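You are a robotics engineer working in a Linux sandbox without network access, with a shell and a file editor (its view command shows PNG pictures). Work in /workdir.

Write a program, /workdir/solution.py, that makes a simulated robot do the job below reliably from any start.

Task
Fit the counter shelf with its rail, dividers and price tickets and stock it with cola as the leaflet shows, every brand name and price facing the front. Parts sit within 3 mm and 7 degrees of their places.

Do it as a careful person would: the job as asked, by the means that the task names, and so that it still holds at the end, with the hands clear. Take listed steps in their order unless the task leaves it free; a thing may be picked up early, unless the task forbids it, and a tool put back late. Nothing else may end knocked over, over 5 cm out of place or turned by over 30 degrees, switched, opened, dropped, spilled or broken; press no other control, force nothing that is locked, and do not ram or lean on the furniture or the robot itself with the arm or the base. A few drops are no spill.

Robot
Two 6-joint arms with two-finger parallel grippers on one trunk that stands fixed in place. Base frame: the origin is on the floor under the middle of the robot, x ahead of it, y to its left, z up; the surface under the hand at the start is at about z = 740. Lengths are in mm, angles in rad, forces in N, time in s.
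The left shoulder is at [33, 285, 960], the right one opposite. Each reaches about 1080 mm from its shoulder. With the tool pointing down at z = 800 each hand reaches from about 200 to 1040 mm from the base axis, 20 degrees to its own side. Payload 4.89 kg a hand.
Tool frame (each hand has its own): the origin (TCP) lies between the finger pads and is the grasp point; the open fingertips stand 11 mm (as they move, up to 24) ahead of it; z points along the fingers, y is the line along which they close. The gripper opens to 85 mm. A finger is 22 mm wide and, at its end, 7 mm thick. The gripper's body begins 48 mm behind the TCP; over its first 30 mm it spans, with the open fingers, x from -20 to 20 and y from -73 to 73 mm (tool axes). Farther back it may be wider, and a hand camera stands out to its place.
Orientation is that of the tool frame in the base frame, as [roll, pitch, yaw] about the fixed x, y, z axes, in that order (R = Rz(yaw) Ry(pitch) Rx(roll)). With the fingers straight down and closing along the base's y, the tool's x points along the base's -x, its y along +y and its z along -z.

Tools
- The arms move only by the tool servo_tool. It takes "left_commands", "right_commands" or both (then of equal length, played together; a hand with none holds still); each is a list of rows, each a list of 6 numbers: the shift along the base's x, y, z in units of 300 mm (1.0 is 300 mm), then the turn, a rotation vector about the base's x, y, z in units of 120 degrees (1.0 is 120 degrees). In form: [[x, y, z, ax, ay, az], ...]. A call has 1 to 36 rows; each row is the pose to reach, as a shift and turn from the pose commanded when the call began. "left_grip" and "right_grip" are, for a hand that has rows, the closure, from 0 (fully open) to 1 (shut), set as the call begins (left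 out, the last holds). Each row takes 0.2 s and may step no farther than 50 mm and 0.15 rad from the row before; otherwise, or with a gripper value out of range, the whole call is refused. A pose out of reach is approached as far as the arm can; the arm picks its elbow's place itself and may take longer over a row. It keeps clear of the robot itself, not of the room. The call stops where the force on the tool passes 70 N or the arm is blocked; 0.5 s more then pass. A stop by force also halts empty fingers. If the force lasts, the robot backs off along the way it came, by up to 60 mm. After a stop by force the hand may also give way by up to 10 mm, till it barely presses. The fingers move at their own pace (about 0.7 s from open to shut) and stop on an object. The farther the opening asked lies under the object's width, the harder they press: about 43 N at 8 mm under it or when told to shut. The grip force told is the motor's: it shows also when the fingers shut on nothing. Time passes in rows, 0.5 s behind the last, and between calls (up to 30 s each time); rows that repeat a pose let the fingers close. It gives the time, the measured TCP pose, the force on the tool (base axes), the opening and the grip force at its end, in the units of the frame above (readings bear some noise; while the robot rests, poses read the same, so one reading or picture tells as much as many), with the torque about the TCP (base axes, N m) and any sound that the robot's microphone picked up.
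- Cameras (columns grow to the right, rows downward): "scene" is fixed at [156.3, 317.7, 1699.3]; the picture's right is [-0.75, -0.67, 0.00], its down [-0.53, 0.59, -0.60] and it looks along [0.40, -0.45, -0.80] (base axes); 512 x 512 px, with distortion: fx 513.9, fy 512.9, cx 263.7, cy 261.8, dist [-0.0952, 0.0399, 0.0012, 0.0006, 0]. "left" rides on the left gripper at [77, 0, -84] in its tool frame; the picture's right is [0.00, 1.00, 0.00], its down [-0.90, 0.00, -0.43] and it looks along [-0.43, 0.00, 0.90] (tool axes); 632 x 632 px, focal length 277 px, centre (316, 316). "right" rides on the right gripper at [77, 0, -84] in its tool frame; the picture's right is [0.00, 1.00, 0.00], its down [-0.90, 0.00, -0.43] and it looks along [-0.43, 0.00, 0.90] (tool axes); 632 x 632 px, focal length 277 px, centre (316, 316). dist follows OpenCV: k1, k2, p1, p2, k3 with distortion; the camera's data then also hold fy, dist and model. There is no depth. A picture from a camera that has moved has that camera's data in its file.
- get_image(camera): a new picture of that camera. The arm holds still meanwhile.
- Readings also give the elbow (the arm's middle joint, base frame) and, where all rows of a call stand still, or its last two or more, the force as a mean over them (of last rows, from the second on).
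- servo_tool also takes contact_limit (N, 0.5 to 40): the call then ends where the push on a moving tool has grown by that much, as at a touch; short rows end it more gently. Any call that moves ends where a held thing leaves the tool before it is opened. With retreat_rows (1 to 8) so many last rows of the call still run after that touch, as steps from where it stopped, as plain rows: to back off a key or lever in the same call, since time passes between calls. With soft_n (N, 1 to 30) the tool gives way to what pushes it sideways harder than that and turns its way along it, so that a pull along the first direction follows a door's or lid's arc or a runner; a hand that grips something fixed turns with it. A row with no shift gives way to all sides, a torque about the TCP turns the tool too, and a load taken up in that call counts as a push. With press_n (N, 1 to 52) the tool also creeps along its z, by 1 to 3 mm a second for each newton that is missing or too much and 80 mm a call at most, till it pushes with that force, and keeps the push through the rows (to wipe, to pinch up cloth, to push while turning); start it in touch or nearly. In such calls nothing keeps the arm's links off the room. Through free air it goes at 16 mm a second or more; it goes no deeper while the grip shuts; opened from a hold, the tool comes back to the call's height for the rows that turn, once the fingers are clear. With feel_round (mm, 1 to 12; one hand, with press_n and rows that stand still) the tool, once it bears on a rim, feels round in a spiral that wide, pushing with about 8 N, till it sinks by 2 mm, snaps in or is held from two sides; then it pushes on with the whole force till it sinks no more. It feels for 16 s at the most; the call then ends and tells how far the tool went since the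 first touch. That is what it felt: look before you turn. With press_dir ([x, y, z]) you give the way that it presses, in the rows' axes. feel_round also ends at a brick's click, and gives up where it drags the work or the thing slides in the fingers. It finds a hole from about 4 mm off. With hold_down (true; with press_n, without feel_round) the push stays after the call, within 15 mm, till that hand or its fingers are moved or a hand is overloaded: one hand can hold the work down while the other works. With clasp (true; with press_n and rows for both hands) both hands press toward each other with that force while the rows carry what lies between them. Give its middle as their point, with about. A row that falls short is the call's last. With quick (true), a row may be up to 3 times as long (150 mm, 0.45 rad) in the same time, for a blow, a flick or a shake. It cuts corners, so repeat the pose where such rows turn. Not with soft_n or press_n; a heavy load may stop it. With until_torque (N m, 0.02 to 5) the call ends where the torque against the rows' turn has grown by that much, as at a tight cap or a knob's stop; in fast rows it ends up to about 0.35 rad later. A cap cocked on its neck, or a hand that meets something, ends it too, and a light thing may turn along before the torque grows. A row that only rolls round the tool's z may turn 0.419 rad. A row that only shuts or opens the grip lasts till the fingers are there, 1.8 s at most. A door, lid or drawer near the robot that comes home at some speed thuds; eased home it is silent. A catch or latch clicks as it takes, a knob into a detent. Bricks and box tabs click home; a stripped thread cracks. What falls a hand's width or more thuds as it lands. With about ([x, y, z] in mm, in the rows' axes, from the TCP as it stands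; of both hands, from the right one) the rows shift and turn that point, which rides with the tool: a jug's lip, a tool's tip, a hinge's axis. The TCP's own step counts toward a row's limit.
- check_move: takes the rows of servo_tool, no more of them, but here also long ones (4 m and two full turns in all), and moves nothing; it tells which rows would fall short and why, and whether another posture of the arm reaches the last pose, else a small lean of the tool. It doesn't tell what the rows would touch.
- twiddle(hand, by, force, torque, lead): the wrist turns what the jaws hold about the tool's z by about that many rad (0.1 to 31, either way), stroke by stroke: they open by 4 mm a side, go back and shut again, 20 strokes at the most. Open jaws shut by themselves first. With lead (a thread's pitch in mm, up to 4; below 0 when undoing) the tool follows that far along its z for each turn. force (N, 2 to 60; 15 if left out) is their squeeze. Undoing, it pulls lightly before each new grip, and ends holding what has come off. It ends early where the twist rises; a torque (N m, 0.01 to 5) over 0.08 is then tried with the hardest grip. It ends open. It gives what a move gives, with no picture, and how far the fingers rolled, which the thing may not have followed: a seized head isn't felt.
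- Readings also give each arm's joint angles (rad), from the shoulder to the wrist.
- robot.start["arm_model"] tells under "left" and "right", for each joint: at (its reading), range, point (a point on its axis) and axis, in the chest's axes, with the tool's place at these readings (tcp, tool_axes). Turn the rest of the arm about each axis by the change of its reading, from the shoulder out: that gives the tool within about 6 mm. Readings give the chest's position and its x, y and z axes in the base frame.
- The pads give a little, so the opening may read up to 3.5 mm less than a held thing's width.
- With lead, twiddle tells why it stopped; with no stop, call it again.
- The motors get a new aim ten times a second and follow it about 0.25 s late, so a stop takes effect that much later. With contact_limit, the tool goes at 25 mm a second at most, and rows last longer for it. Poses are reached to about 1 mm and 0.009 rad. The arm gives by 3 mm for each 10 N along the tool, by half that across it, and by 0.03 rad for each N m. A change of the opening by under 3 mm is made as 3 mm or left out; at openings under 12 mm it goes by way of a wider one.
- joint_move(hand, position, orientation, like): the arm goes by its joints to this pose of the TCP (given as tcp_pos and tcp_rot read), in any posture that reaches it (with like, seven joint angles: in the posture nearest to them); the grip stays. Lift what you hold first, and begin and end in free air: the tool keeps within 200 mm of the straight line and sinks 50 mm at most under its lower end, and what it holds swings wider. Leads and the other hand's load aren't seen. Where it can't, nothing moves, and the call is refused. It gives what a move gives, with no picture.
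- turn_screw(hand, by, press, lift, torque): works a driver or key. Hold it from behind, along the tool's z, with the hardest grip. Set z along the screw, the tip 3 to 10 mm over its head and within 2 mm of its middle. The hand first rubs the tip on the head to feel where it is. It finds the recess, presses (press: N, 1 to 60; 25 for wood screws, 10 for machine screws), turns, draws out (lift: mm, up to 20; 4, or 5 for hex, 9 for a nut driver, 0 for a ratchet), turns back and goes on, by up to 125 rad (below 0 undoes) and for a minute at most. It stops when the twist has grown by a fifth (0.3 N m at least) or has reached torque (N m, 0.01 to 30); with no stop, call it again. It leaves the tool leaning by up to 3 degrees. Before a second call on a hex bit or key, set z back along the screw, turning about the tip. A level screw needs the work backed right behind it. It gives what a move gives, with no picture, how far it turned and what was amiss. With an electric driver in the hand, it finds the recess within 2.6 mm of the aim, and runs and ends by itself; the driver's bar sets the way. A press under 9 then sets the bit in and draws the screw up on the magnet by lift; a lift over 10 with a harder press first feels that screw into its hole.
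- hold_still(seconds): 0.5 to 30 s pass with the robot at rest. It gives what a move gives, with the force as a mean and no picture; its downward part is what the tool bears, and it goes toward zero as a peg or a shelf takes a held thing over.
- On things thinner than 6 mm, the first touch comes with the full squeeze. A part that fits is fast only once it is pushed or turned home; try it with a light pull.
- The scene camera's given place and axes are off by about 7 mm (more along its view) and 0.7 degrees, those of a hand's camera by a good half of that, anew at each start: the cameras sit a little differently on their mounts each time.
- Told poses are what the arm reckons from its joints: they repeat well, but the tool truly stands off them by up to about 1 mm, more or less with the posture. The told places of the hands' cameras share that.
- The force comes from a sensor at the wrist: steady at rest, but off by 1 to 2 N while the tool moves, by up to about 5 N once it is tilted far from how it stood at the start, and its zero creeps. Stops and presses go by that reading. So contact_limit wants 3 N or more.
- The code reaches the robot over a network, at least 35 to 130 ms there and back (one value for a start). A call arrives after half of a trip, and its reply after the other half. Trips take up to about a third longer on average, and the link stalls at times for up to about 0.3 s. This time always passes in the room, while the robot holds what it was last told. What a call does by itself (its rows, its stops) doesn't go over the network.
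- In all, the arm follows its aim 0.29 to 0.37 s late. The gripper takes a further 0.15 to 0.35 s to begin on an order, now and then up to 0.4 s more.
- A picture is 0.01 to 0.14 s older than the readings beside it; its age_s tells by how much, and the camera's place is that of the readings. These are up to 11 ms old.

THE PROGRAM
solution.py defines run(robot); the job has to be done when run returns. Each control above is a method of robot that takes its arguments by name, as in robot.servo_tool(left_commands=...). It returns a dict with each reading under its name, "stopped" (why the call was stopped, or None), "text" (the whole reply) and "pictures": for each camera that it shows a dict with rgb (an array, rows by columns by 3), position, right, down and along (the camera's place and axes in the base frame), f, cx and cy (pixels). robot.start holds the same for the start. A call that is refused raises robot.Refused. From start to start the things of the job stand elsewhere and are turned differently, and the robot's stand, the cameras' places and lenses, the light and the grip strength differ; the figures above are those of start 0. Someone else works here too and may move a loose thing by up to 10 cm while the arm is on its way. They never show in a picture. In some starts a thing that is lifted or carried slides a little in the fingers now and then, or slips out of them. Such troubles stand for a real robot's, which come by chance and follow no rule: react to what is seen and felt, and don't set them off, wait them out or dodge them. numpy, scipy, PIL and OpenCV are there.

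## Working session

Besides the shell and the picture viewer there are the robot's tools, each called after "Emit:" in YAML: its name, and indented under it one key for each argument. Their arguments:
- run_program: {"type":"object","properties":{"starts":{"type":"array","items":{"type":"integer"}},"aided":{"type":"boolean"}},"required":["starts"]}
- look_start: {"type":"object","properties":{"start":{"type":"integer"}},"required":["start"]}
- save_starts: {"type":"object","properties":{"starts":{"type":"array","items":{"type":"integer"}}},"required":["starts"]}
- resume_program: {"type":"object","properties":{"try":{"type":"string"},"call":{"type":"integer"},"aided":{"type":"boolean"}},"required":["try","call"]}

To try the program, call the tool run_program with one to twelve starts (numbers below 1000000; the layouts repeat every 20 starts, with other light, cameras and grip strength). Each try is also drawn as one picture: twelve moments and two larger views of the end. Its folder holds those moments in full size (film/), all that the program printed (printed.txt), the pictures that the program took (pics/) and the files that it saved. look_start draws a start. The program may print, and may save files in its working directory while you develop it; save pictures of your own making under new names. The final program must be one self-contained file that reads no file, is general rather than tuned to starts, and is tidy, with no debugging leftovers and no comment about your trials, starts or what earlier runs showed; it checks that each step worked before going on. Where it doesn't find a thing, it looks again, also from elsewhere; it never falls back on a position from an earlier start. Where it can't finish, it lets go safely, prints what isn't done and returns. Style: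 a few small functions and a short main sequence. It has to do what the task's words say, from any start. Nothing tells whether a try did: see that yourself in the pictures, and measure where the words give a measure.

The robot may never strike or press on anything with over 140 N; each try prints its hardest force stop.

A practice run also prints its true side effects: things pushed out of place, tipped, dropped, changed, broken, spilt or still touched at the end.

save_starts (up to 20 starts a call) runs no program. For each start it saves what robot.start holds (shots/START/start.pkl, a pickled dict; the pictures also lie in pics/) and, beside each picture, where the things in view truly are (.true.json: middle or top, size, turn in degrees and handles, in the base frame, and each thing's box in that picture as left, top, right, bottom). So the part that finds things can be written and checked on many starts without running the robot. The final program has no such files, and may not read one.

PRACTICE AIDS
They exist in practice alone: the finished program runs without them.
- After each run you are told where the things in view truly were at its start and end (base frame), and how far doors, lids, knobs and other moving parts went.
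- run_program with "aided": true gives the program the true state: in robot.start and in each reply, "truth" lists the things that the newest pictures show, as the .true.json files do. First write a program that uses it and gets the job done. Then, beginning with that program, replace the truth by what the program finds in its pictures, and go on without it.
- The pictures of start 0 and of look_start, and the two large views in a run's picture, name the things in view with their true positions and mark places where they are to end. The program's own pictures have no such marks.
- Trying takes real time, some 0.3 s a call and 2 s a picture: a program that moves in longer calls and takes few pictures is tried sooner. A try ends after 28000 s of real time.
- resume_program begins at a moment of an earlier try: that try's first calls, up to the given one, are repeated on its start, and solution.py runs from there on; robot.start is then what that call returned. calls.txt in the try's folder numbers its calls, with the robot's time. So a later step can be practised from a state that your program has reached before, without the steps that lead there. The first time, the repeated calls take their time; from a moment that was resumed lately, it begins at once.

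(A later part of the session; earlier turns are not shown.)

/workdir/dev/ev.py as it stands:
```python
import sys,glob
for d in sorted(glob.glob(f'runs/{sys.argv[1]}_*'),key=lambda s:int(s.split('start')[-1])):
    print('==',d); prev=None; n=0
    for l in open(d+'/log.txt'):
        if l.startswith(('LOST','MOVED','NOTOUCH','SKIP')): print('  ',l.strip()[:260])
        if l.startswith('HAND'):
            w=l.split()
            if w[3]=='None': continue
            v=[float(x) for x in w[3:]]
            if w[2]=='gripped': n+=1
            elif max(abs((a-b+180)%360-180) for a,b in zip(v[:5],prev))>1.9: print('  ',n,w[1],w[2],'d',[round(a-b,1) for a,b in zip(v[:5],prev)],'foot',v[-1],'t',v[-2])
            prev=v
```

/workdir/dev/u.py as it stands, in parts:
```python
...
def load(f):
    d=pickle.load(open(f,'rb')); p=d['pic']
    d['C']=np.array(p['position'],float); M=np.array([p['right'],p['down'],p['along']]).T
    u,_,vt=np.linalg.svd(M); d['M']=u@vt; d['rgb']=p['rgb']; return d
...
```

```bash
cd /workdir; python3 dev/ev.py 011 | grep -v "LOST \['chest"
```

```text
== runs/011_start4
   SKIP
== runs/011_start5
   7 bottle way1 d [-2.0, -0.7, 0.1, 0.4, 0.0] foot 850.0 t 289.2
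== runs/011_start6
   SKIP
== runs/011_start7
   6 can way0 d [0.1, 0.0, 0.6, 4.0, 0.0] foot 850.0 t 237.9
   7 bottle way0 d [1.3, -2.8, 103.7, 0.0, 0.0] foot 740.0 t 267.9
   LOST []
== runs/011_start8
   SKIP
== runs/011_start9
   SKIP
   SKIP
== runs/011_start10
== runs/011_start11
   1 rail way0 d [-0.6, 0.7, 77.6, 0.0, 0.0] foot 748.0 t 49.7
   LOST []
```

```bash
cd /workdir && ls . dev runs && cat dev/aided2.py
```

```text
.:
all.txt
dev
pics
runs
shots
solution.py
start0

dev:
aided2.py
base.py
base2.py
ev.py
fitshelf.py
mont.py
u.py

runs:
002_start2
003_start0
004_start0
005_start7
006_start0
007_start0
008_start0
008_start1
008_start2
008_start3
009_start3
009_start4
009_start5
009_start6
009_start7
009_start8
010_start3
011_start10
011_start11
011_start4
011_start5
011_start6
011_start7
011_start8
011_start9
import numpy as np, cv2, pickle
from scipy.spatial.transform import Rotation as Rot
def Rz(a): return Rot.from_euler('z',a,degrees=True).as_matrix()
def Ry(a): return Rot.from_euler('y',a,degrees=True).as_matrix()
def Rx(a): return Rot.from_euler('x',a,degrees=True).as_matrix()
def log(*a): print(*a,file=open('log.txt','a'))
DOWN=np.diag([-1.,1,-1])
def wrap(a): return (a+180)%360-180
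class Arm:
    def __init__(s,robot,name):
        s.r=robot; s.n=name; s.last=robot.start; s.p,s.R=s.pos(),s.rot(); s.base=np.array([60,420 if name=='left' else -420]); s.k=0
    def pos(s): return np.array(s.last[s.n+'_tcp_pos'],float)
    def rot(s): return Rot.from_euler('xyz',s.last[s.n+'_tcp_rot']).as_matrix()
    def w(s): return s.last[s.n+'_grip_width']
    def F(s): return np.array(s.last[s.n+'_contact_force'])
    def T(s): return np.array(s.last[s.n+'_torque'])
    def go(s,p,R=None,w=None,step=45,hold=0,**kw):
        p=np.array(p,float); R=s.R if R is None else R
        d=p-s.p; v=Rot.from_matrix(R@s.R.T).as_rotvec()
        y0,y1=[np.arctan2(-M[1,1]*0-M[0,1],M[1,1]) for M in (s.R,R)]
        if abs(y1-y0)>3: 
            s.go(s.p+d/2,Rz(np.degrees(y0+y1)/2)@DOWN,w,step); return s.go(p,R,None,step)
        n=int(min(36-hold,max(1,np.ceil(np.linalg.norm(d)/step),np.ceil(np.linalg.norm(v)/0.14))))
        rows=[list(d*k/n/300)+list(v*k/n/(2*np.pi/3)) for k in range(1,n+1)]; rows+=[rows[-1]]*hold
        a={s.n+'_commands':[[float(x) for x in r] for r in rows]}
        if w is not None: a[s.n+'_grip']=float(np.clip(1-w/85.3,0,1))
        s.last=rep=s.r.servo_tool(**a,**kw); s.p,s.R=p,R
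        if rep['stopped'] or np.linalg.norm(s.pos()-p)>4: log('STOP',rep['stopped'],rep['text'].split('\n')[-1][:200]); s.p=s.pos()
        if np.linalg.norm(Rot.from_matrix(s.rot()@R.T).as_rotvec())>0.04: s.R=s.rot()
        log(s.n,p.round(1),s.pos(),'F',s.F(),'T',s.T(),'w',s.w(),'t',rep['clock'])
    def snap(s,tag,**kw):
        rep=s.r.get_image(camera=s.n); s.k+=1; s.last=dict(s.last,truth=rep['truth'])
        pickle.dump(dict(pic=rep['pictures'][s.n],hand=s.n,truth=rep.get('truth'),rep={k:v for k,v in s.last.items() if k not in('pictures','text','truth')},**kw),open(f'{s.n}{s.k:03d}_{tag}.pkl','wb'))
    def reach(s,p): return np.linalg.norm(np.array(p[:2])-s.base)<np.hypot(np.sqrt(max(0,812**2-(p[2]-718)**2))+100,127)
def near(A,name,p):
    ts=[t for t in A.last.get('truth',[]) if name in t['name']]
    return min(ts,key=lambda t:np.linalg.norm(np.array(t['centre'])-p)) if ts else None
def inhand(A,name,tag):
    t=near(A,name,A.pos())
    if t is None: log('HAND',name,tag,None); return None
    rel=A.rot().T@(np.array(t['centre'])-A.pos()); ty=np.degrees(np.arctan2(*A.rot()[1::-1,0]))
    log('HAND',name,tag,' '.join('%.1f'%v for v in [*rel,wrap(t['yaw']-ty),t['tilt'],A.w(),A.last['clock'],t['foot_top_z'][0]]))
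    return t
class Lost(Exception): pass
def check(A,name,tag):
    t=inhand(A,name,tag)
    if A.w()<2 or 'left the' in str(A.last['stopped']):
        log('LOST',A.last['text'].split('\n')[-3:]); A.last=A.r.hold_still(seconds=3); A.go([*A.p[:2],max(A.p[2],1050)],w=85); A.snap('lost'); A.last=A.r.get_image(camera='scene')
        log('LOST',[t for t in A.last['truth'] if t['tilt']>5]); raise Lost
    return t
def pick(A,name,p0,yaw,dz,w,wclose=0):
    A.go([*p0[:2],A.p[2]],Rz(yaw)@DOWN,w=w)
    A.go([p0[0],p0[1],p0[2]+dz+70]); A.snap('pre_'+name)
    t=near(A,name,p0); c=np.array(t['centre'])
    if np.linalg.norm(c-p0)>3: log('MOVED',name,p0,t); A.go([c[0],c[1],A.p[2]])
    A.go(c+[0,0,dz+35],step=15); t=near(A,name,c)
    if np.linalg.norm(np.array(t['centre'])-c)>3: log('MOVED LATE',name,c,t); c=np.array(t['centre']); A.go([c[0],c[1],A.p[2]])
    A.go(c+[0,0,dz],step=15); t=near(A,name,c)
    if np.linalg.norm(np.array(t['centre'])-c)>3: log('MOVED LATER',name,c,t)
    A.go(A.p,w=wclose,hold=3); inhand(A,name,'gripped')
def carry(A,name,pts,R):
    for i,p in enumerate(pts):
        A.go(p,R if i else None,step=30); t=check(A,name,f'way{i}')
    return t
def touch(A,d,n=8):
    A.go(A.p,hold=2); F0=A.F(); d=np.array(d,float)
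    for k in range(n):
        A.go(A.p+d,hold=2)
        if (F0-A.F())@d>2: log('TOUCH',k,A.F()-F0); return
    log('NOTOUCH')
def finish(A,name,target,w,z):
    t=check(A,name,'low')
    goal=A.p+[0,0,target[2]-t['centre'][2]-3]
    for k in range(3):
        A.go([*A.p[:2],goal[2]],step=2,contact_limit=6)
        if A.p[2]<goal[2]+5: break
    inhand(A,name,'in')
    A.go(A.p,w=w,hold=3); A.go([*A.p[:2],z],step=25); A.snap('post_'+name); log('PLACED',name,target,near(A,name,target))
def run(robot):
    L=Arm(robot,'left'); R=Arm(robot,'right'); T=[]
    def add(rep):
        for t in rep['truth']:
            if not any(u['name']==t['name'] and np.linalg.norm(np.subtract(u['centre'],t['centre']))<10 for u in T): T.append(t)
    add(robot.start)
    def all_(n): return [t for t in T if n in t['name']]
    S=np.array(all_('counter')[0]['centre']); S[2]=740
    for A,sg in ((L,1),(R,-1)):
        for x in (450,720): A.go([x,sg*330,1150]); A.snap('survey'); add(A.last)
        A.go([500,sg*450,1120])
    for A,sg in ((L,1),(R,-1)):
        for yaw in (0,90,-90): A.go(S+[-60,0,280],Rz(yaw)@DOWN); A.snap('cal')
        if A is L: A.go([500,sg*450,1120],DOWN)
    try: job(L,R,S,all_)
    except Lost: pass
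def job(L,R,S,all_):
    t=all_('rail')[0]; tg=S+[-44.8,0,52.5]
    pick(R,'rail',np.array(t['centre']),t['yaw'],26,20)
    t=carry(R,'rail',[[*R.p[:2],872],[*tg[:2],872]],Rz(-90)@DOWN); R.snap('held_rail')
    L.go(S+[-220,60,260],Ry(-20)@DOWN); L.snap('obs_rail'); R.go(R.p); t=check(R,'rail','obs')
    off=R.p-t['centre']; c=tg+[0,-3,41.5]
    R.go(c+Rx(-2.5)@off,Rx(-2.5)@R.R,step=3); touch(R,[0,1,0]); corner=R.p+[0,171,-50]
    R.go(corner+Rx(2.5)@(R.p-corner)+[0,-1.5,0],Rx(2.5)@R.R,step=1,hold=2); finish(R,'rail',tg,18,880); L.snap('obs_post')
    L.go([L.p[0],450,1100],DOWN)
    for t,y in zip(all_('divider'),(86,0,-86)):
        tg=S+[20.4,y,60]
        pick(R,'divider',np.array(t['centre']),t['yaw'],21,18)
        t=carry(R,'divider',[[*R.p[:2],875],[tg[0]-10,tg[1],875]],DOWN); R.snap('held_divider')
        L.go(tg+[-50,230,230],Rz(-60)@Ry(-15)@DOWN); L.snap('obs_divider'); R.go(R.p); t=check(R,'divider','obs')
        R.go(tg+[-3,0,54]+R.p-t['centre'],step=5); touch(R,[1,0,0]); R.go(R.p-[1,0,0]); finish(R,'divider',tg,18,900)
        L.go([500,450,1100],DOWN)
    todo={'can':all_('can'),'bottle':all_('bottle')}; placed=[]
    def clear(a,b,me):
        P=a[:2]+np.linspace(0,1,50)[:,None]*(b[:2]-a[:2])
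        return max([850]+[u['foot_top_z'][1]+10 for u in todo['can']+todo['bottle']+placed if u is not me and np.linalg.norm(P-u['centre'][:2],axis=1).min()<66])
    for x in (50.5,-9.5):
        for A,name,ys,h,dz,w in ((R,'can',(-43,-129),67,42,75),(L,'bottle',(43,129),98,100,55)):
            for y in ys:
                tg=S+[x,y,30+h]; opts=[]
                for t in todo[name]:
                    c=np.array(t['centre'])
                    for via in (tg,tg-[70,0,0],tg-[140,0,0]):
                        z=max(clear(c,via,t),clear(via,tg,t))+h+dz
                        if A.reach([*c[:2],z]) and A.reach([*tg[:2],z]): opts.append((z+np.linalg.norm(via-tg)/100,len(opts),t,via))
                if not opts: log('SKIP'); continue
                z,_,t,via=min(opts); todo[name].remove(t); a=wrap(t['yaw']+90); b=np.clip(a,-140,140)
                A.go([*A.p[:2],1020]); pick(A,name,np.array(t['centre']),b,dz,w)
                t=carry(A,name,[[*A.p[:2],z],[*via[:2],z],[*tg[:2],z]],Rz(b-a)@DOWN); A.snap('held_'+name)
                A.go(tg+[0,0,25]+A.p-t['centre'],Rz(wrap(-90-t['yaw']))@A.R,step=15); finish(A,name,tg,A.w()+16,1020)
                placed.append(dict(centre=tg,foot_top_z=[770,770+2*h]))
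            A.go([500,A.base[1],1100],DOWN)
    for n,y in (('yellow',86),('green',-86)):
        t=all_(n)[0]; tg=S+[-79.5,y,31]
        R.go([t['centre'][0]-50,t['centre'][1],1020]); R.go(R.p-[0,0,100])
        pick(R,n,np.array(t['centre']),t['yaw']+90,20,72,53)
        t=carry(R,n,[[*R.p[:2],830],[*tg[:2],830]],DOWN); R.snap('held_'+n)
        R.go(tg+[0,0,20]+R.p-t['centre'],step=10); finish(R,n,tg,70,860); R.go(R.p+[-60,0,160])
    R.go([S[0]-150,S[1],1050],Ry(-10)@DOWN); R.snap('end')
```

```bash
cd /workdir && cat dev/u.py dev/mont.py dev/fitshelf.py dev/ev.py; head -60 all.txt
```

```text
import numpy as np, cv2, pickle
from scipy.spatial.transform import Rotation as Rot
def Rz(a): return Rot.from_euler('z',a,degrees=True).as_matrix()
def load(f):
    d=pickle.load(open(f,'rb')); p=d['pic']
    d['C']=np.array(p['position'],float); M=np.array([p['right'],p['down'],p['along']]).T
    u,_,vt=np.linalg.svd(M); d['M']=u@vt; d['rgb']=p['rgb']; return d
def proj(d,X):
    q=(X-d['C'])@d['M']; return q[...,:2]/q[...,2:]*277.2+316
def sample(d,X):
    uv=proj(d,X).astype(np.float32)
    return cv2.remap(d['rgb'],uv[...,0]-0.5,uv[...,1]-0.5,cv2.INTER_CUBIC)
import sys,cv2,numpy as np
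out=sys.argv[1]; ncol=int(sys.argv[2]); sc=float(sys.argv[3])
ims=[cv2.imread(f)[::-1,::-1] for f in sys.argv[4:]]
ims=[cv2.resize(i,None,fx=sc,fy=sc,interpolation=cv2.INTER_CUBIC if sc>1 else cv2.INTER_AREA) for i in ims]
while len(ims)%ncol: ims.append(ims[0]*0)
cv2.imwrite(out,np.vstack([np.hstack(ims[i:i+ncol]) for i in range(0,len(ims),ncol)]))
import sys; sys.path.insert(0,'dev')
from u import *
from scipy.optimize import least_squares
from scipy.ndimage import map_coordinates, gaussian_filter1d
import itertools, json
P=dict(xb=89,xi=83,xf=-57,hw=176,yi=172,zf=28,zs=68,zb=100,lw=135,lz=3,xl=-89,px0=-38.6,px1=-28,pg=2.6,po=6.5,pz=50,bx0=73,bz=68,pitch=86,rx=-45,rg=3,ro=7,ry=163,rz=61,tx=-79.5,td=6,tl=32,tz=15,ty=86)
def boxes(p):
    g=type('g',(),p); B=[]
    def add(m,x,y,z): B.append((m,[min(x),min(y),min(z)],[max(x),max(y),max(z)]))
    add(1,(g.xf,g.xb),(-g.hw,g.hw),(0,g.zf)); add(1,(g.xi,g.xb),(-g.hw,g.hw),(g.zf,g.zb)); add(1,(g.xl,g.xf),(-g.lw,g.lw),(0,g.lz))
    for s in (-1,1):
        add(1,(g.xf,g.xi),(s*g.yi,s*g.hw),(g.zf,g.zs))
        add(2,(g.tx-g.td,g.tx+g.td),(s*g.ty-g.tl,s*g.ty+g.tl),(g.lz,g.tz))
        for t in (-1,1): add(2,(g.rx+t*g.rg,g.rx+t*g.ro),(s*g.ry,s*g.yi),(g.zf,g.rz))
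        for k in (-1,0,1):
            y=(k*g.pitch+s*g.pg,k*g.pitch+s*g.po)
            add(2,(g.px0,g.px1),y,(g.zf,g.pz)); add(2,(g.bx0,g.xi),y,(g.zf,g.bz))
    return np.array([b[0] for b in B]),np.array([b[1] for b in B],float),np.array([b[2] for b in B],float)
def samples(mat,lo,hi):
    o=[]
    for i in range(len(mat)):
        for ax in range(3):
            L=hi[i,ax]-lo[i,ax]; st=6 if mat[i]==1 else 2
            n=int((L-3)//st)+1
            if L<4.5: continue
            for a,b in itertools.product((0,1),(0,1)):
                for t in (np.arange(n)-(n-1)/2)*st/L+.5:
                    f=[a,b]; f.insert(ax,t); o.append([i,ax]+f)
    o=np.array(o); return o[:,0].astype(int),o[:,1].astype(int),o[:,2:]
def cast(C,D,lo,hi):
    t0=(lo[None]-C)/D[:,None]; t1=(hi[None]-C)/D[:,None]
    tn=np.minimum(t0,t1).max(-1); tf=np.maximum(t0,t1).min(-1)
    t=np.where((tn<tf)&(tn>0),tn,np.inf); return t.argmin(1),t.min(1)
def cam(d,m): return d['C']+d['M']@m[:3], d['M']@Rot.from_rotvec(m[3:6]/300).as_matrix()
def pr(C,M,X): q=(X-C)@M; return q[:,:2]/q[:,2:]*277.2+315.5
def measure(d,m,O,p,rng):
    mat,lo,hi=boxes(p); lo=lo+O;hi=hi+O; bi,ax,fr=samples(mat,lo,hi)
    X=lo[bi]+(hi[bi]-lo[bi])*fr; C,M=cam(d,m)
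    uv=pr(C,M,X); T=pr(C,M,X+np.eye(3)[ax])-uv; ln=np.linalg.norm(T,axis=1); N=np.c_[-T[:,1],T[:,0]]/ln[:,None]
    ok=(((X-C)@M)[:,2]>30)&(uv>12).all(1)&(uv<620).all(1)&(ln>0.25)
    ok&=cast(C,X-C+1e-9,lo+.02,hi-.02)[1]>0.999
    def matat(o):
        i,t=cast(C,np.c_[(uv+N*o-315.5)/277.2,np.ones(len(uv))]@M.T,lo,hi); return np.where(np.isfinite(t),mat[i],0)
    a,b=matat(-.3),matat(.3); ok&=(a!=b)&((a==1)|(b==1))&(matat(-2.5)==a)&(matat(2.5)==b)
    sg=np.where(b==1,1,-1); N=N*sg[:,None]
    s=np.arange(-rng-2,rng+2.01,.5); Q=uv[:,None]+N[:,None]*s[None,:,None]
    prof=map_coordinates(d['B'],[Q[...,1],Q[...,0]],order=1)
    ok&=map_coordinates(d['G'],[uv[:,1],uv[:,0]],order=0)==0
    g=gaussian_filter1d(prof,1.2,axis=1,order=1); k=g[:,4:-4].argmax(1)+4; r=np.arange(len(k))
    y0,y1,y2=g[r,k-1],g[r,k],g[r,k+1]; ok&=(y1>=y0)&(y1>=y2)&(y1>4)
    off=s[k]+.25*(y0-y2)/(y0-2*y1+y2-1e-9)
    return bi[ok],fr[ok],(uv+N*off[:,None])[ok],N[ok],uv[ok],np.where((a==2)|(b==2),2,0)[ok]
if __name__=='__main__':
    V=[load(f'runs/004_start0/{n}.pkl') for n in [f'sh{i}' for i in range(18)]+['fr0','fr1','fr2']]+[load(f'runs/003_start0/{n}.pkl') for n in 'shelf_top shelf_top2 shelf_l shelf_m shelf_r rack_top rack_l rack_r rack_r2'.split()]
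    G=cv2.dilate((np.max([d['rgb'].max(2) for d in V],0)<110).astype(np.uint8),np.ones((15,15)))
    G|=cv2.dilate(cv2.morphologyEx((np.median([d['rgb'].max(2) for d in V],0)<60).astype(np.uint8),cv2.MORPH_CLOSE,np.ones((21,21))),np.ones((15,15)))
    for d in V: d['B']=cv2.GaussianBlur(d['rgb'][...,2].astype(np.float32),(0,0),.6); d['G']=G
    m=np.array([-3,-1.7,-4.4,-.7,-1.1,-.1]); O=np.array([627,-150,740.]); e=np.zeros((len(V),3))
    for it,rng in enumerate([6,4,4,4,3,3,2,2,1.5,1.5]):
        free=[k for k in P if k not in ('xb','hw','xl','rg','pg')] if it>1 else []
        Ms=[measure(d,m,O+e[j],P,rng) for j,d in enumerate(V)]
        def res(x):
            p=dict(P); p.update(zip(free,x[9:9+len(free)])); mat,lo,hi=boxes(p); o=[]; ee=x[9+len(free):].reshape(-1,3)
            for j,(d,(bi,fr,q,N,_,_)) in enumerate(zip(V,Ms)):
                o.append(((pr(*cam(d,x[:6]),x[6:9]+ee[j]+lo[bi]+(hi[bi]-lo[bi])*fr)-q)*N).sum(1))
            return np.concatenate(o+[ee.ravel()*(4 if it>5 else 50),0.05*(x[9:9+len(free)]-[P[k] for k in free])])
        r=least_squares(res,np.r_[m,O,[P[k] for k in free],e.ravel()],loss='cauchy',f_scale=max(.3,rng/5),max_nfev=15)
        m,O=r.x[:6],r.x[6:9]; P.update(zip(free,r.x[9:])); e=r.x[9+len(free):].reshape(-1,3)
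        print(it,len(r.fun),np.median(abs(r.fun)).round(3),m.round(2),O.round(2),flush=True)
    print({k:round(float(v),2) for k,v in P.items()}); print(e.round(1).tolist())
    ims=[]
    for j in (0,9,12,18):
        im=cv2.resize(V[j]['rgb'],None,fx=1.3,fy=1.3)
        for q,u in zip(Ms[j][2],Ms[j][4]): cv2.circle(im,tuple(((u+.5)*1.3).astype(int)),1,(0,255,0) if np.linalg.norm(q-u)<.7 else (255,0,0),-1)
        ims.append(im[::-1,::-1,::-1])
    cv2.imwrite('pics/a.png',np.vstack([np.hstack(ims[:2]),np.hstack(ims[2:])]))
import sys,glob
for d in sorted(glob.glob(f'runs/{sys.argv[1]}_*'),key=lambda s:int(s.split('start')[-1])):
    print('==',d); prev=None; n=0
    for l in open(d+'/log.txt'):
        if l.startswith(('LOST','MOVED','NOTOUCH','SKIP')): print('  ',l.strip()[:260])
        if l.startswith('HAND'):
            w=l.split()
            if w[3]=='None': continue
            v=[float(x) for x in w[3:]]
            if w[2]=='gripped': n+=1
            elif max(abs((a-b+180)%360-180) for a,b in zip(v[:5],prev))>1.9: print('  ',n,w[1],w[2],'d',[round(a-b,1) for a,b in zip(v[:5],prev)],'foot',v[-1],'t',v[-2])
            prev=v
--- 0 [565.6, 181.8, 1048.9] [692.8, -356.3, 1056.5] [-3.14, 0.0, -3.14] [ 156.3  317.7 1699.3] [-0.2, 0.0, 960.0]
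   counter shelf [627.0, -150.0, 790.0] [352.0, 178.0, 100.0] -90.0
   front rail [469.0, -161.0, 770.0] [342.0, 5.0, 45.0] -91.0
   green price ticket [396.0, -204.0, 773.0] [56.0, 5.0, 50.0] -91.0
   leaflet [971.0, -217.0, 873.0] [420.0, 193.0, 265.0] -87.0
   shelf divider [399.0, -59.0, 778.0] [123.0, 4.0, 60.0] -91.0
   shelf divider [432.0, -252.0, 778.0] [123.0, 4.0, 60.0] -91.0
   shelf divider [435.0, -68.0, 778.0] [123.0, 4.0, 60.0] -91.0
   slim cola can [447.0, -584.0, 807.0] [53.0, 53.0, 134.0] -39.0
   slim cola can [596.0, -453.0, 807.0] [53.0, 53.0, 134.0] 164.0
   slim cola can [677.0, -598.0, 807.0] [53.0, 53.0, 134.0] -122.0
   slim cola can [742.0, -407.0, 807.0] [53.0, 53.0, 134.0] 18.0
   small cola bottle [555.0, 102.0, 838.0] [55.0, 55.0, 196.0] 8.0
   small cola bottle [653.0, 291.0, 838.0] [55.0, 55.0, 196.0] -5.0
   small cola bottle [662.0, 147.0, 838.0] [55.0, 55.0, 196.0] 72.0
   small cola bottle [830.0, 90.0, 838.0] [55.0, 55.0, 196.0] -47.0
   yellow price ticket [395.0, -299.0, 773.0] [56.0, 5.0, 50.0] -91.0
--- 1 [635.7, 327.0, 1025.5] [554.0, -85.1, 1024.3] [3.141, 0.0, 3.141] [   90.2 -1094.   1547.1] [-0.1, -0.1, 959.9]
   counter shelf [527.0, 0.0, 790.0] [352.0, 178.0, 100.0] -90.0
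   front rail [376.0, 28.0, 770.0] [342.0, 5.0, 45.0] -92.0
   green price ticket [302.0, -14.0, 773.0] [56.0, 5.0, 50.0] -92.0
   shelf divider [308.0, 131.0, 778.0] [123.0, 4.0, 60.0] -92.0
   shelf divider [337.0, -62.0, 778.0] [123.0, 4.0, 60.0] -92.0
   shelf divider [344.0, 122.0, 778.0] [123.0, 4.0, 60.0] -92.0
   slim cola can [340.0, -280.0, 807.0] [53.0, 53.0, 134.0] 17.0
   slim cola can [485.0, -419.0, 807.0] [53.0, 53.0, 134.0] -102.0
   slim cola can [614.0, -279.0, 807.0] [53.0, 53.0, 134.0] 41.0
   slim cola can [639.0, -394.0, 807.0] [53.0, 53.0, 134.0] 44.0
   slotted block [340.0, 30.0, 750.0] [360.0, 96.0, 20.0] -92.0
   small cola bottle [519.0, 263.0, 838.0] [55.0, 55.0, 196.0] -75.0
   small cola bottle [602.0, 386.0, 838.0] [55.0, 55.0, 196.0] 4.0
   small cola bottle [682.0, 313.0, 838.0] [55.0, 55.0, 196.0] 76.0
   small cola bottle [694.0, 151.0, 838.0] [55.0, 55.0, 196.0] 142.0
   yellow price ticket [299.0, -109.0, 773.0] [56.0, 5.0, 50.0] -92.0
--- 2 [638.8, 280.4, 1094.7] [579.9, -323.2, 1039.3] [-3.141, 0.0, -3.14] [ 316.6   52.9 1823.4] [-0.1, -0.1, 959.8]
   counter shelf [677.0, -100.0, 790.0] [352.0, 178.0, 100.0] -90.0
   front rail [542.0, -44.0, 770.0] [342.0, 5.0, 45.0] -84.0
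   green price ticket [475.0, -96.0, 773.0] [56.0, 5.0, 50.0] -84.0
   shelf divider [460.0, 48.0, 778.0] [123.0, 4.0, 60.0] -84.0
   shelf divider [497.0, 44.0, 778.0] [123.0, 4.0, 60.0] -84.0
   shelf divider [516.0, -139.0, 778.0] [123.0, 4.0, 60.0] -84.0
   slim cola can [508.0, -427.0, 807.0] [53.0, 53.0, 134.0] 111.0
   slim cola can [636.0, -495.0, 807.0] [53.0, 53.0, 134.0] 162.0
   slim cola can [660.0, -361.0, 807.0] [53.0, 53.0, 134.0] -70.0
   slim cola can [873.0, -285.0, 807.0] [53.0, 53.0, 134.0] 47.0
   slotted block [506.0, -48.0, 750.0] [360.0, 96.0, 20.0] -84.0
   small cola bottle [546.0, 185.0, 838.0] [55.0, 55.0, 196.0] -178.0
   small cola bottle [639.0, 268.0, 838.0] [55.0, 55.0, 196.0] 93.0
   small cola bottle [765.0, 340.0, 838.0] [55.0, 55.0, 196.0] 100.0
   small cola bottle [873.0, 123.0, 838.0] [55.0, 55.0, 196.0] 47.0
   yellow price ticket [485.0, -191.0, 773.0] [56.0, 5.0, 50.0] -84.0
--- 3 [631.2, 296.3, 1047.0] [553.1, -215.9, 1084.2] [3.141, 0.0, -3.141] [ 280.4  658.6 2006.9] [0.1, -0.0, 960.0]
   counter shelf [677.0, -50.0, 790.0] [352.0, 178.0, 100.0] -90.0
   front rail [539.0, -160.0, 770.0] [342.0, 5.0, 45.0] -86.0
   green price ticket [470.0, -210.0, 773.0] [56.0, 5.0, 50.0] -86.0
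   shelf divider [460.0, -65.0, 778.0] [123.0, 4.0, 60.0] -86.0
   shelf divider [497.0, -70.0, 778.0] [123.0, 4.0, 60.0] -86.0
   shelf divider [510.0, -254.0, 778.0] [123.0, 4.0, 60.0] -86.0
   slim cola can [523.0, -402.0, 807.0] [53.0, 53.0, 134.0] 136.0
   slim cola can [730.0, -291.0, 807.0] [53.0, 53.0, 134.0] -109.0
```

View /workdir/start0/pics/000_scene.png

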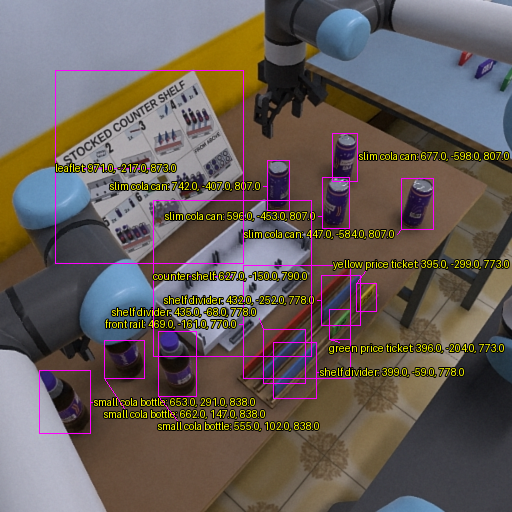

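```bash
cd /workdir && ls runs/011_start5 runs/011_start5/pics | head -150 | tr '\n' ' '; ls runs/011_start5/pics | wc -l; grep -v '^---' all.txt | awk '{print $1,$2,$3}' | sed 's/\[.*//' | sort | uniq -c
```

```text
runs/011_start5: calls.txt film film.png left001_survey.pkl left002_survey.pkl left003_cal.pkl left004_cal.pkl left005_cal.pkl left006_obs_rail.pkl left007_obs_post.pkl left008_obs_divider.pkl left009_obs_divider.pkl left010_obs_divider.pkl left011_pre_bottle.pkl left012_held_bottle.pkl left013_post_bottle.pkl left014_pre_bottle.pkl left015_held_bottle.pkl left016_post_bottle.pkl left017_pre_bottle.pkl left018_held_bottle.pkl left019_post_bottle.pkl left020_pre_bottle.pkl left021_held_bottle.pkl left022_post_bottle.pkl log.txt pics printed.txt right001_survey.pkl right002_survey.pkl right003_cal.pkl right004_cal.pkl right005_cal.pkl right006_pre_rail.pkl right007_held_rail.pkl right008_post_rail.pkl right009_pre_divider.pkl right010_held_divider.pkl right011_post_divider.pkl right012_pre_divider.pkl right013_held_divider.pkl right014_post_divider.pkl right015_pre_divider.pkl right016_held_divider.pkl right017_post_divider.pkl right018_pre_can.pkl right019_held_can.pkl right020_post_can.pkl right021_pre_can.pkl right022_held_can.pkl right023_post_can.pkl right024_pre_can.pkl right025_held_can.pkl right026_post_can.pkl right027_pre_can.pkl right028_held_can.pkl right029_post_can.pkl right030_pre_yellow.pkl right031_held_yellow.pkl right032_post_yellow.pkl right033_pre_green.pkl right034_held_green.pkl right035_post_green.pkl right036_end.pkl solution.py  runs/011_start5/pics: 000_left.json 000_left.png 000_right.json 000_right.png 000_scene.json 000_scene.png 002_left.json 002_left.png 004_left.json 004_left.png 008_right.json 008_right.png 010_right.json 010_right.png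 014_left.json 014_left.png 017_left.json 017_left.png 021_left.json 021_left.png 025_right.json 025_right.png 027_right.json 027_right.png 031_right.json 031_right.png 035_right.json 035_right.png 042_right.json 042_right.png 045_left.json 045_left.png 062_right.json 062_right.png 063_left.json 063_left.png 068_right.json 068_right.png 076_right.json 076_right.png 078_left.json 078_left.png 094_right.json 094_right.png 099_right.json 099_right.png 106_right.json 106_right.png 109_left.json 109_left.png 124_right.json 124_right.png 129_right.json 129_right.png 136_right.json 136_right.png 138_left.json 138_left.png 153_right.json 153_right.png 159_right.json 159_right.png 168_right.json 168_right.png 174_right.json 174_right.png 179_right.json 179_right.png 188_right.json 188_right.png 194_right.json 194_right.png 200_left.json 200_left.png 207_left.json 207_left.png 213_left.json 213_left.png 217_left.json 217_left.png 225_left.json 225_left.png 122
     20 counter shelf 
     20 front rail 
     20 green price ticket
      5 leaflet 
     60 shelf divider 
     80 slim cola can
     15 slotted block 
     80 small cola bottle
     20 yellow price ticket
```

```bash
cd /workdir && cat > dev/mp.py <<'E'
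import sys,cv2,pickle,numpy as np
out=sys.argv[1]; ncol=int(sys.argv[2]); sc=float(sys.argv[3])
def ld(f):
    d=pickle.load(open(f,'rb')); d=d.get('pic',d); return d['rgb'][::-1,::-1,::-1]
ims=[ld(f) for f in sys.argv[4:]]
ims=[cv2.resize(i,None,fx=sc,fy=sc,interpolation=cv2.INTER_CUBIC if sc>1 else cv2.INTER_AREA) for i in ims]
while len(ims)%ncol: ims.append(ims[0]*0)
cv2.imwrite(out,np.vstack([np.hstack(ims[i:i+ncol]) for i in range(0,len(ims),ncol)]))
E
d=runs/011_start5; python dev/mp.py pics/a.png 3 0.8 $d/left001* $d/left002* $d/right001* $d/right002* $d/left003* $d/left004*; python dev/mp.py pics/b.png 3 0.8 $d/right006* $d/right007* $d/left006* $d/right009* $d/right010* $d/left008*;  python dev/mp.py pics/c.png 3 0.8 $d/right018* $d/right019* $d/right020* $d/left011* $d/left012* $d/left013*
```

```text
(no output)
```

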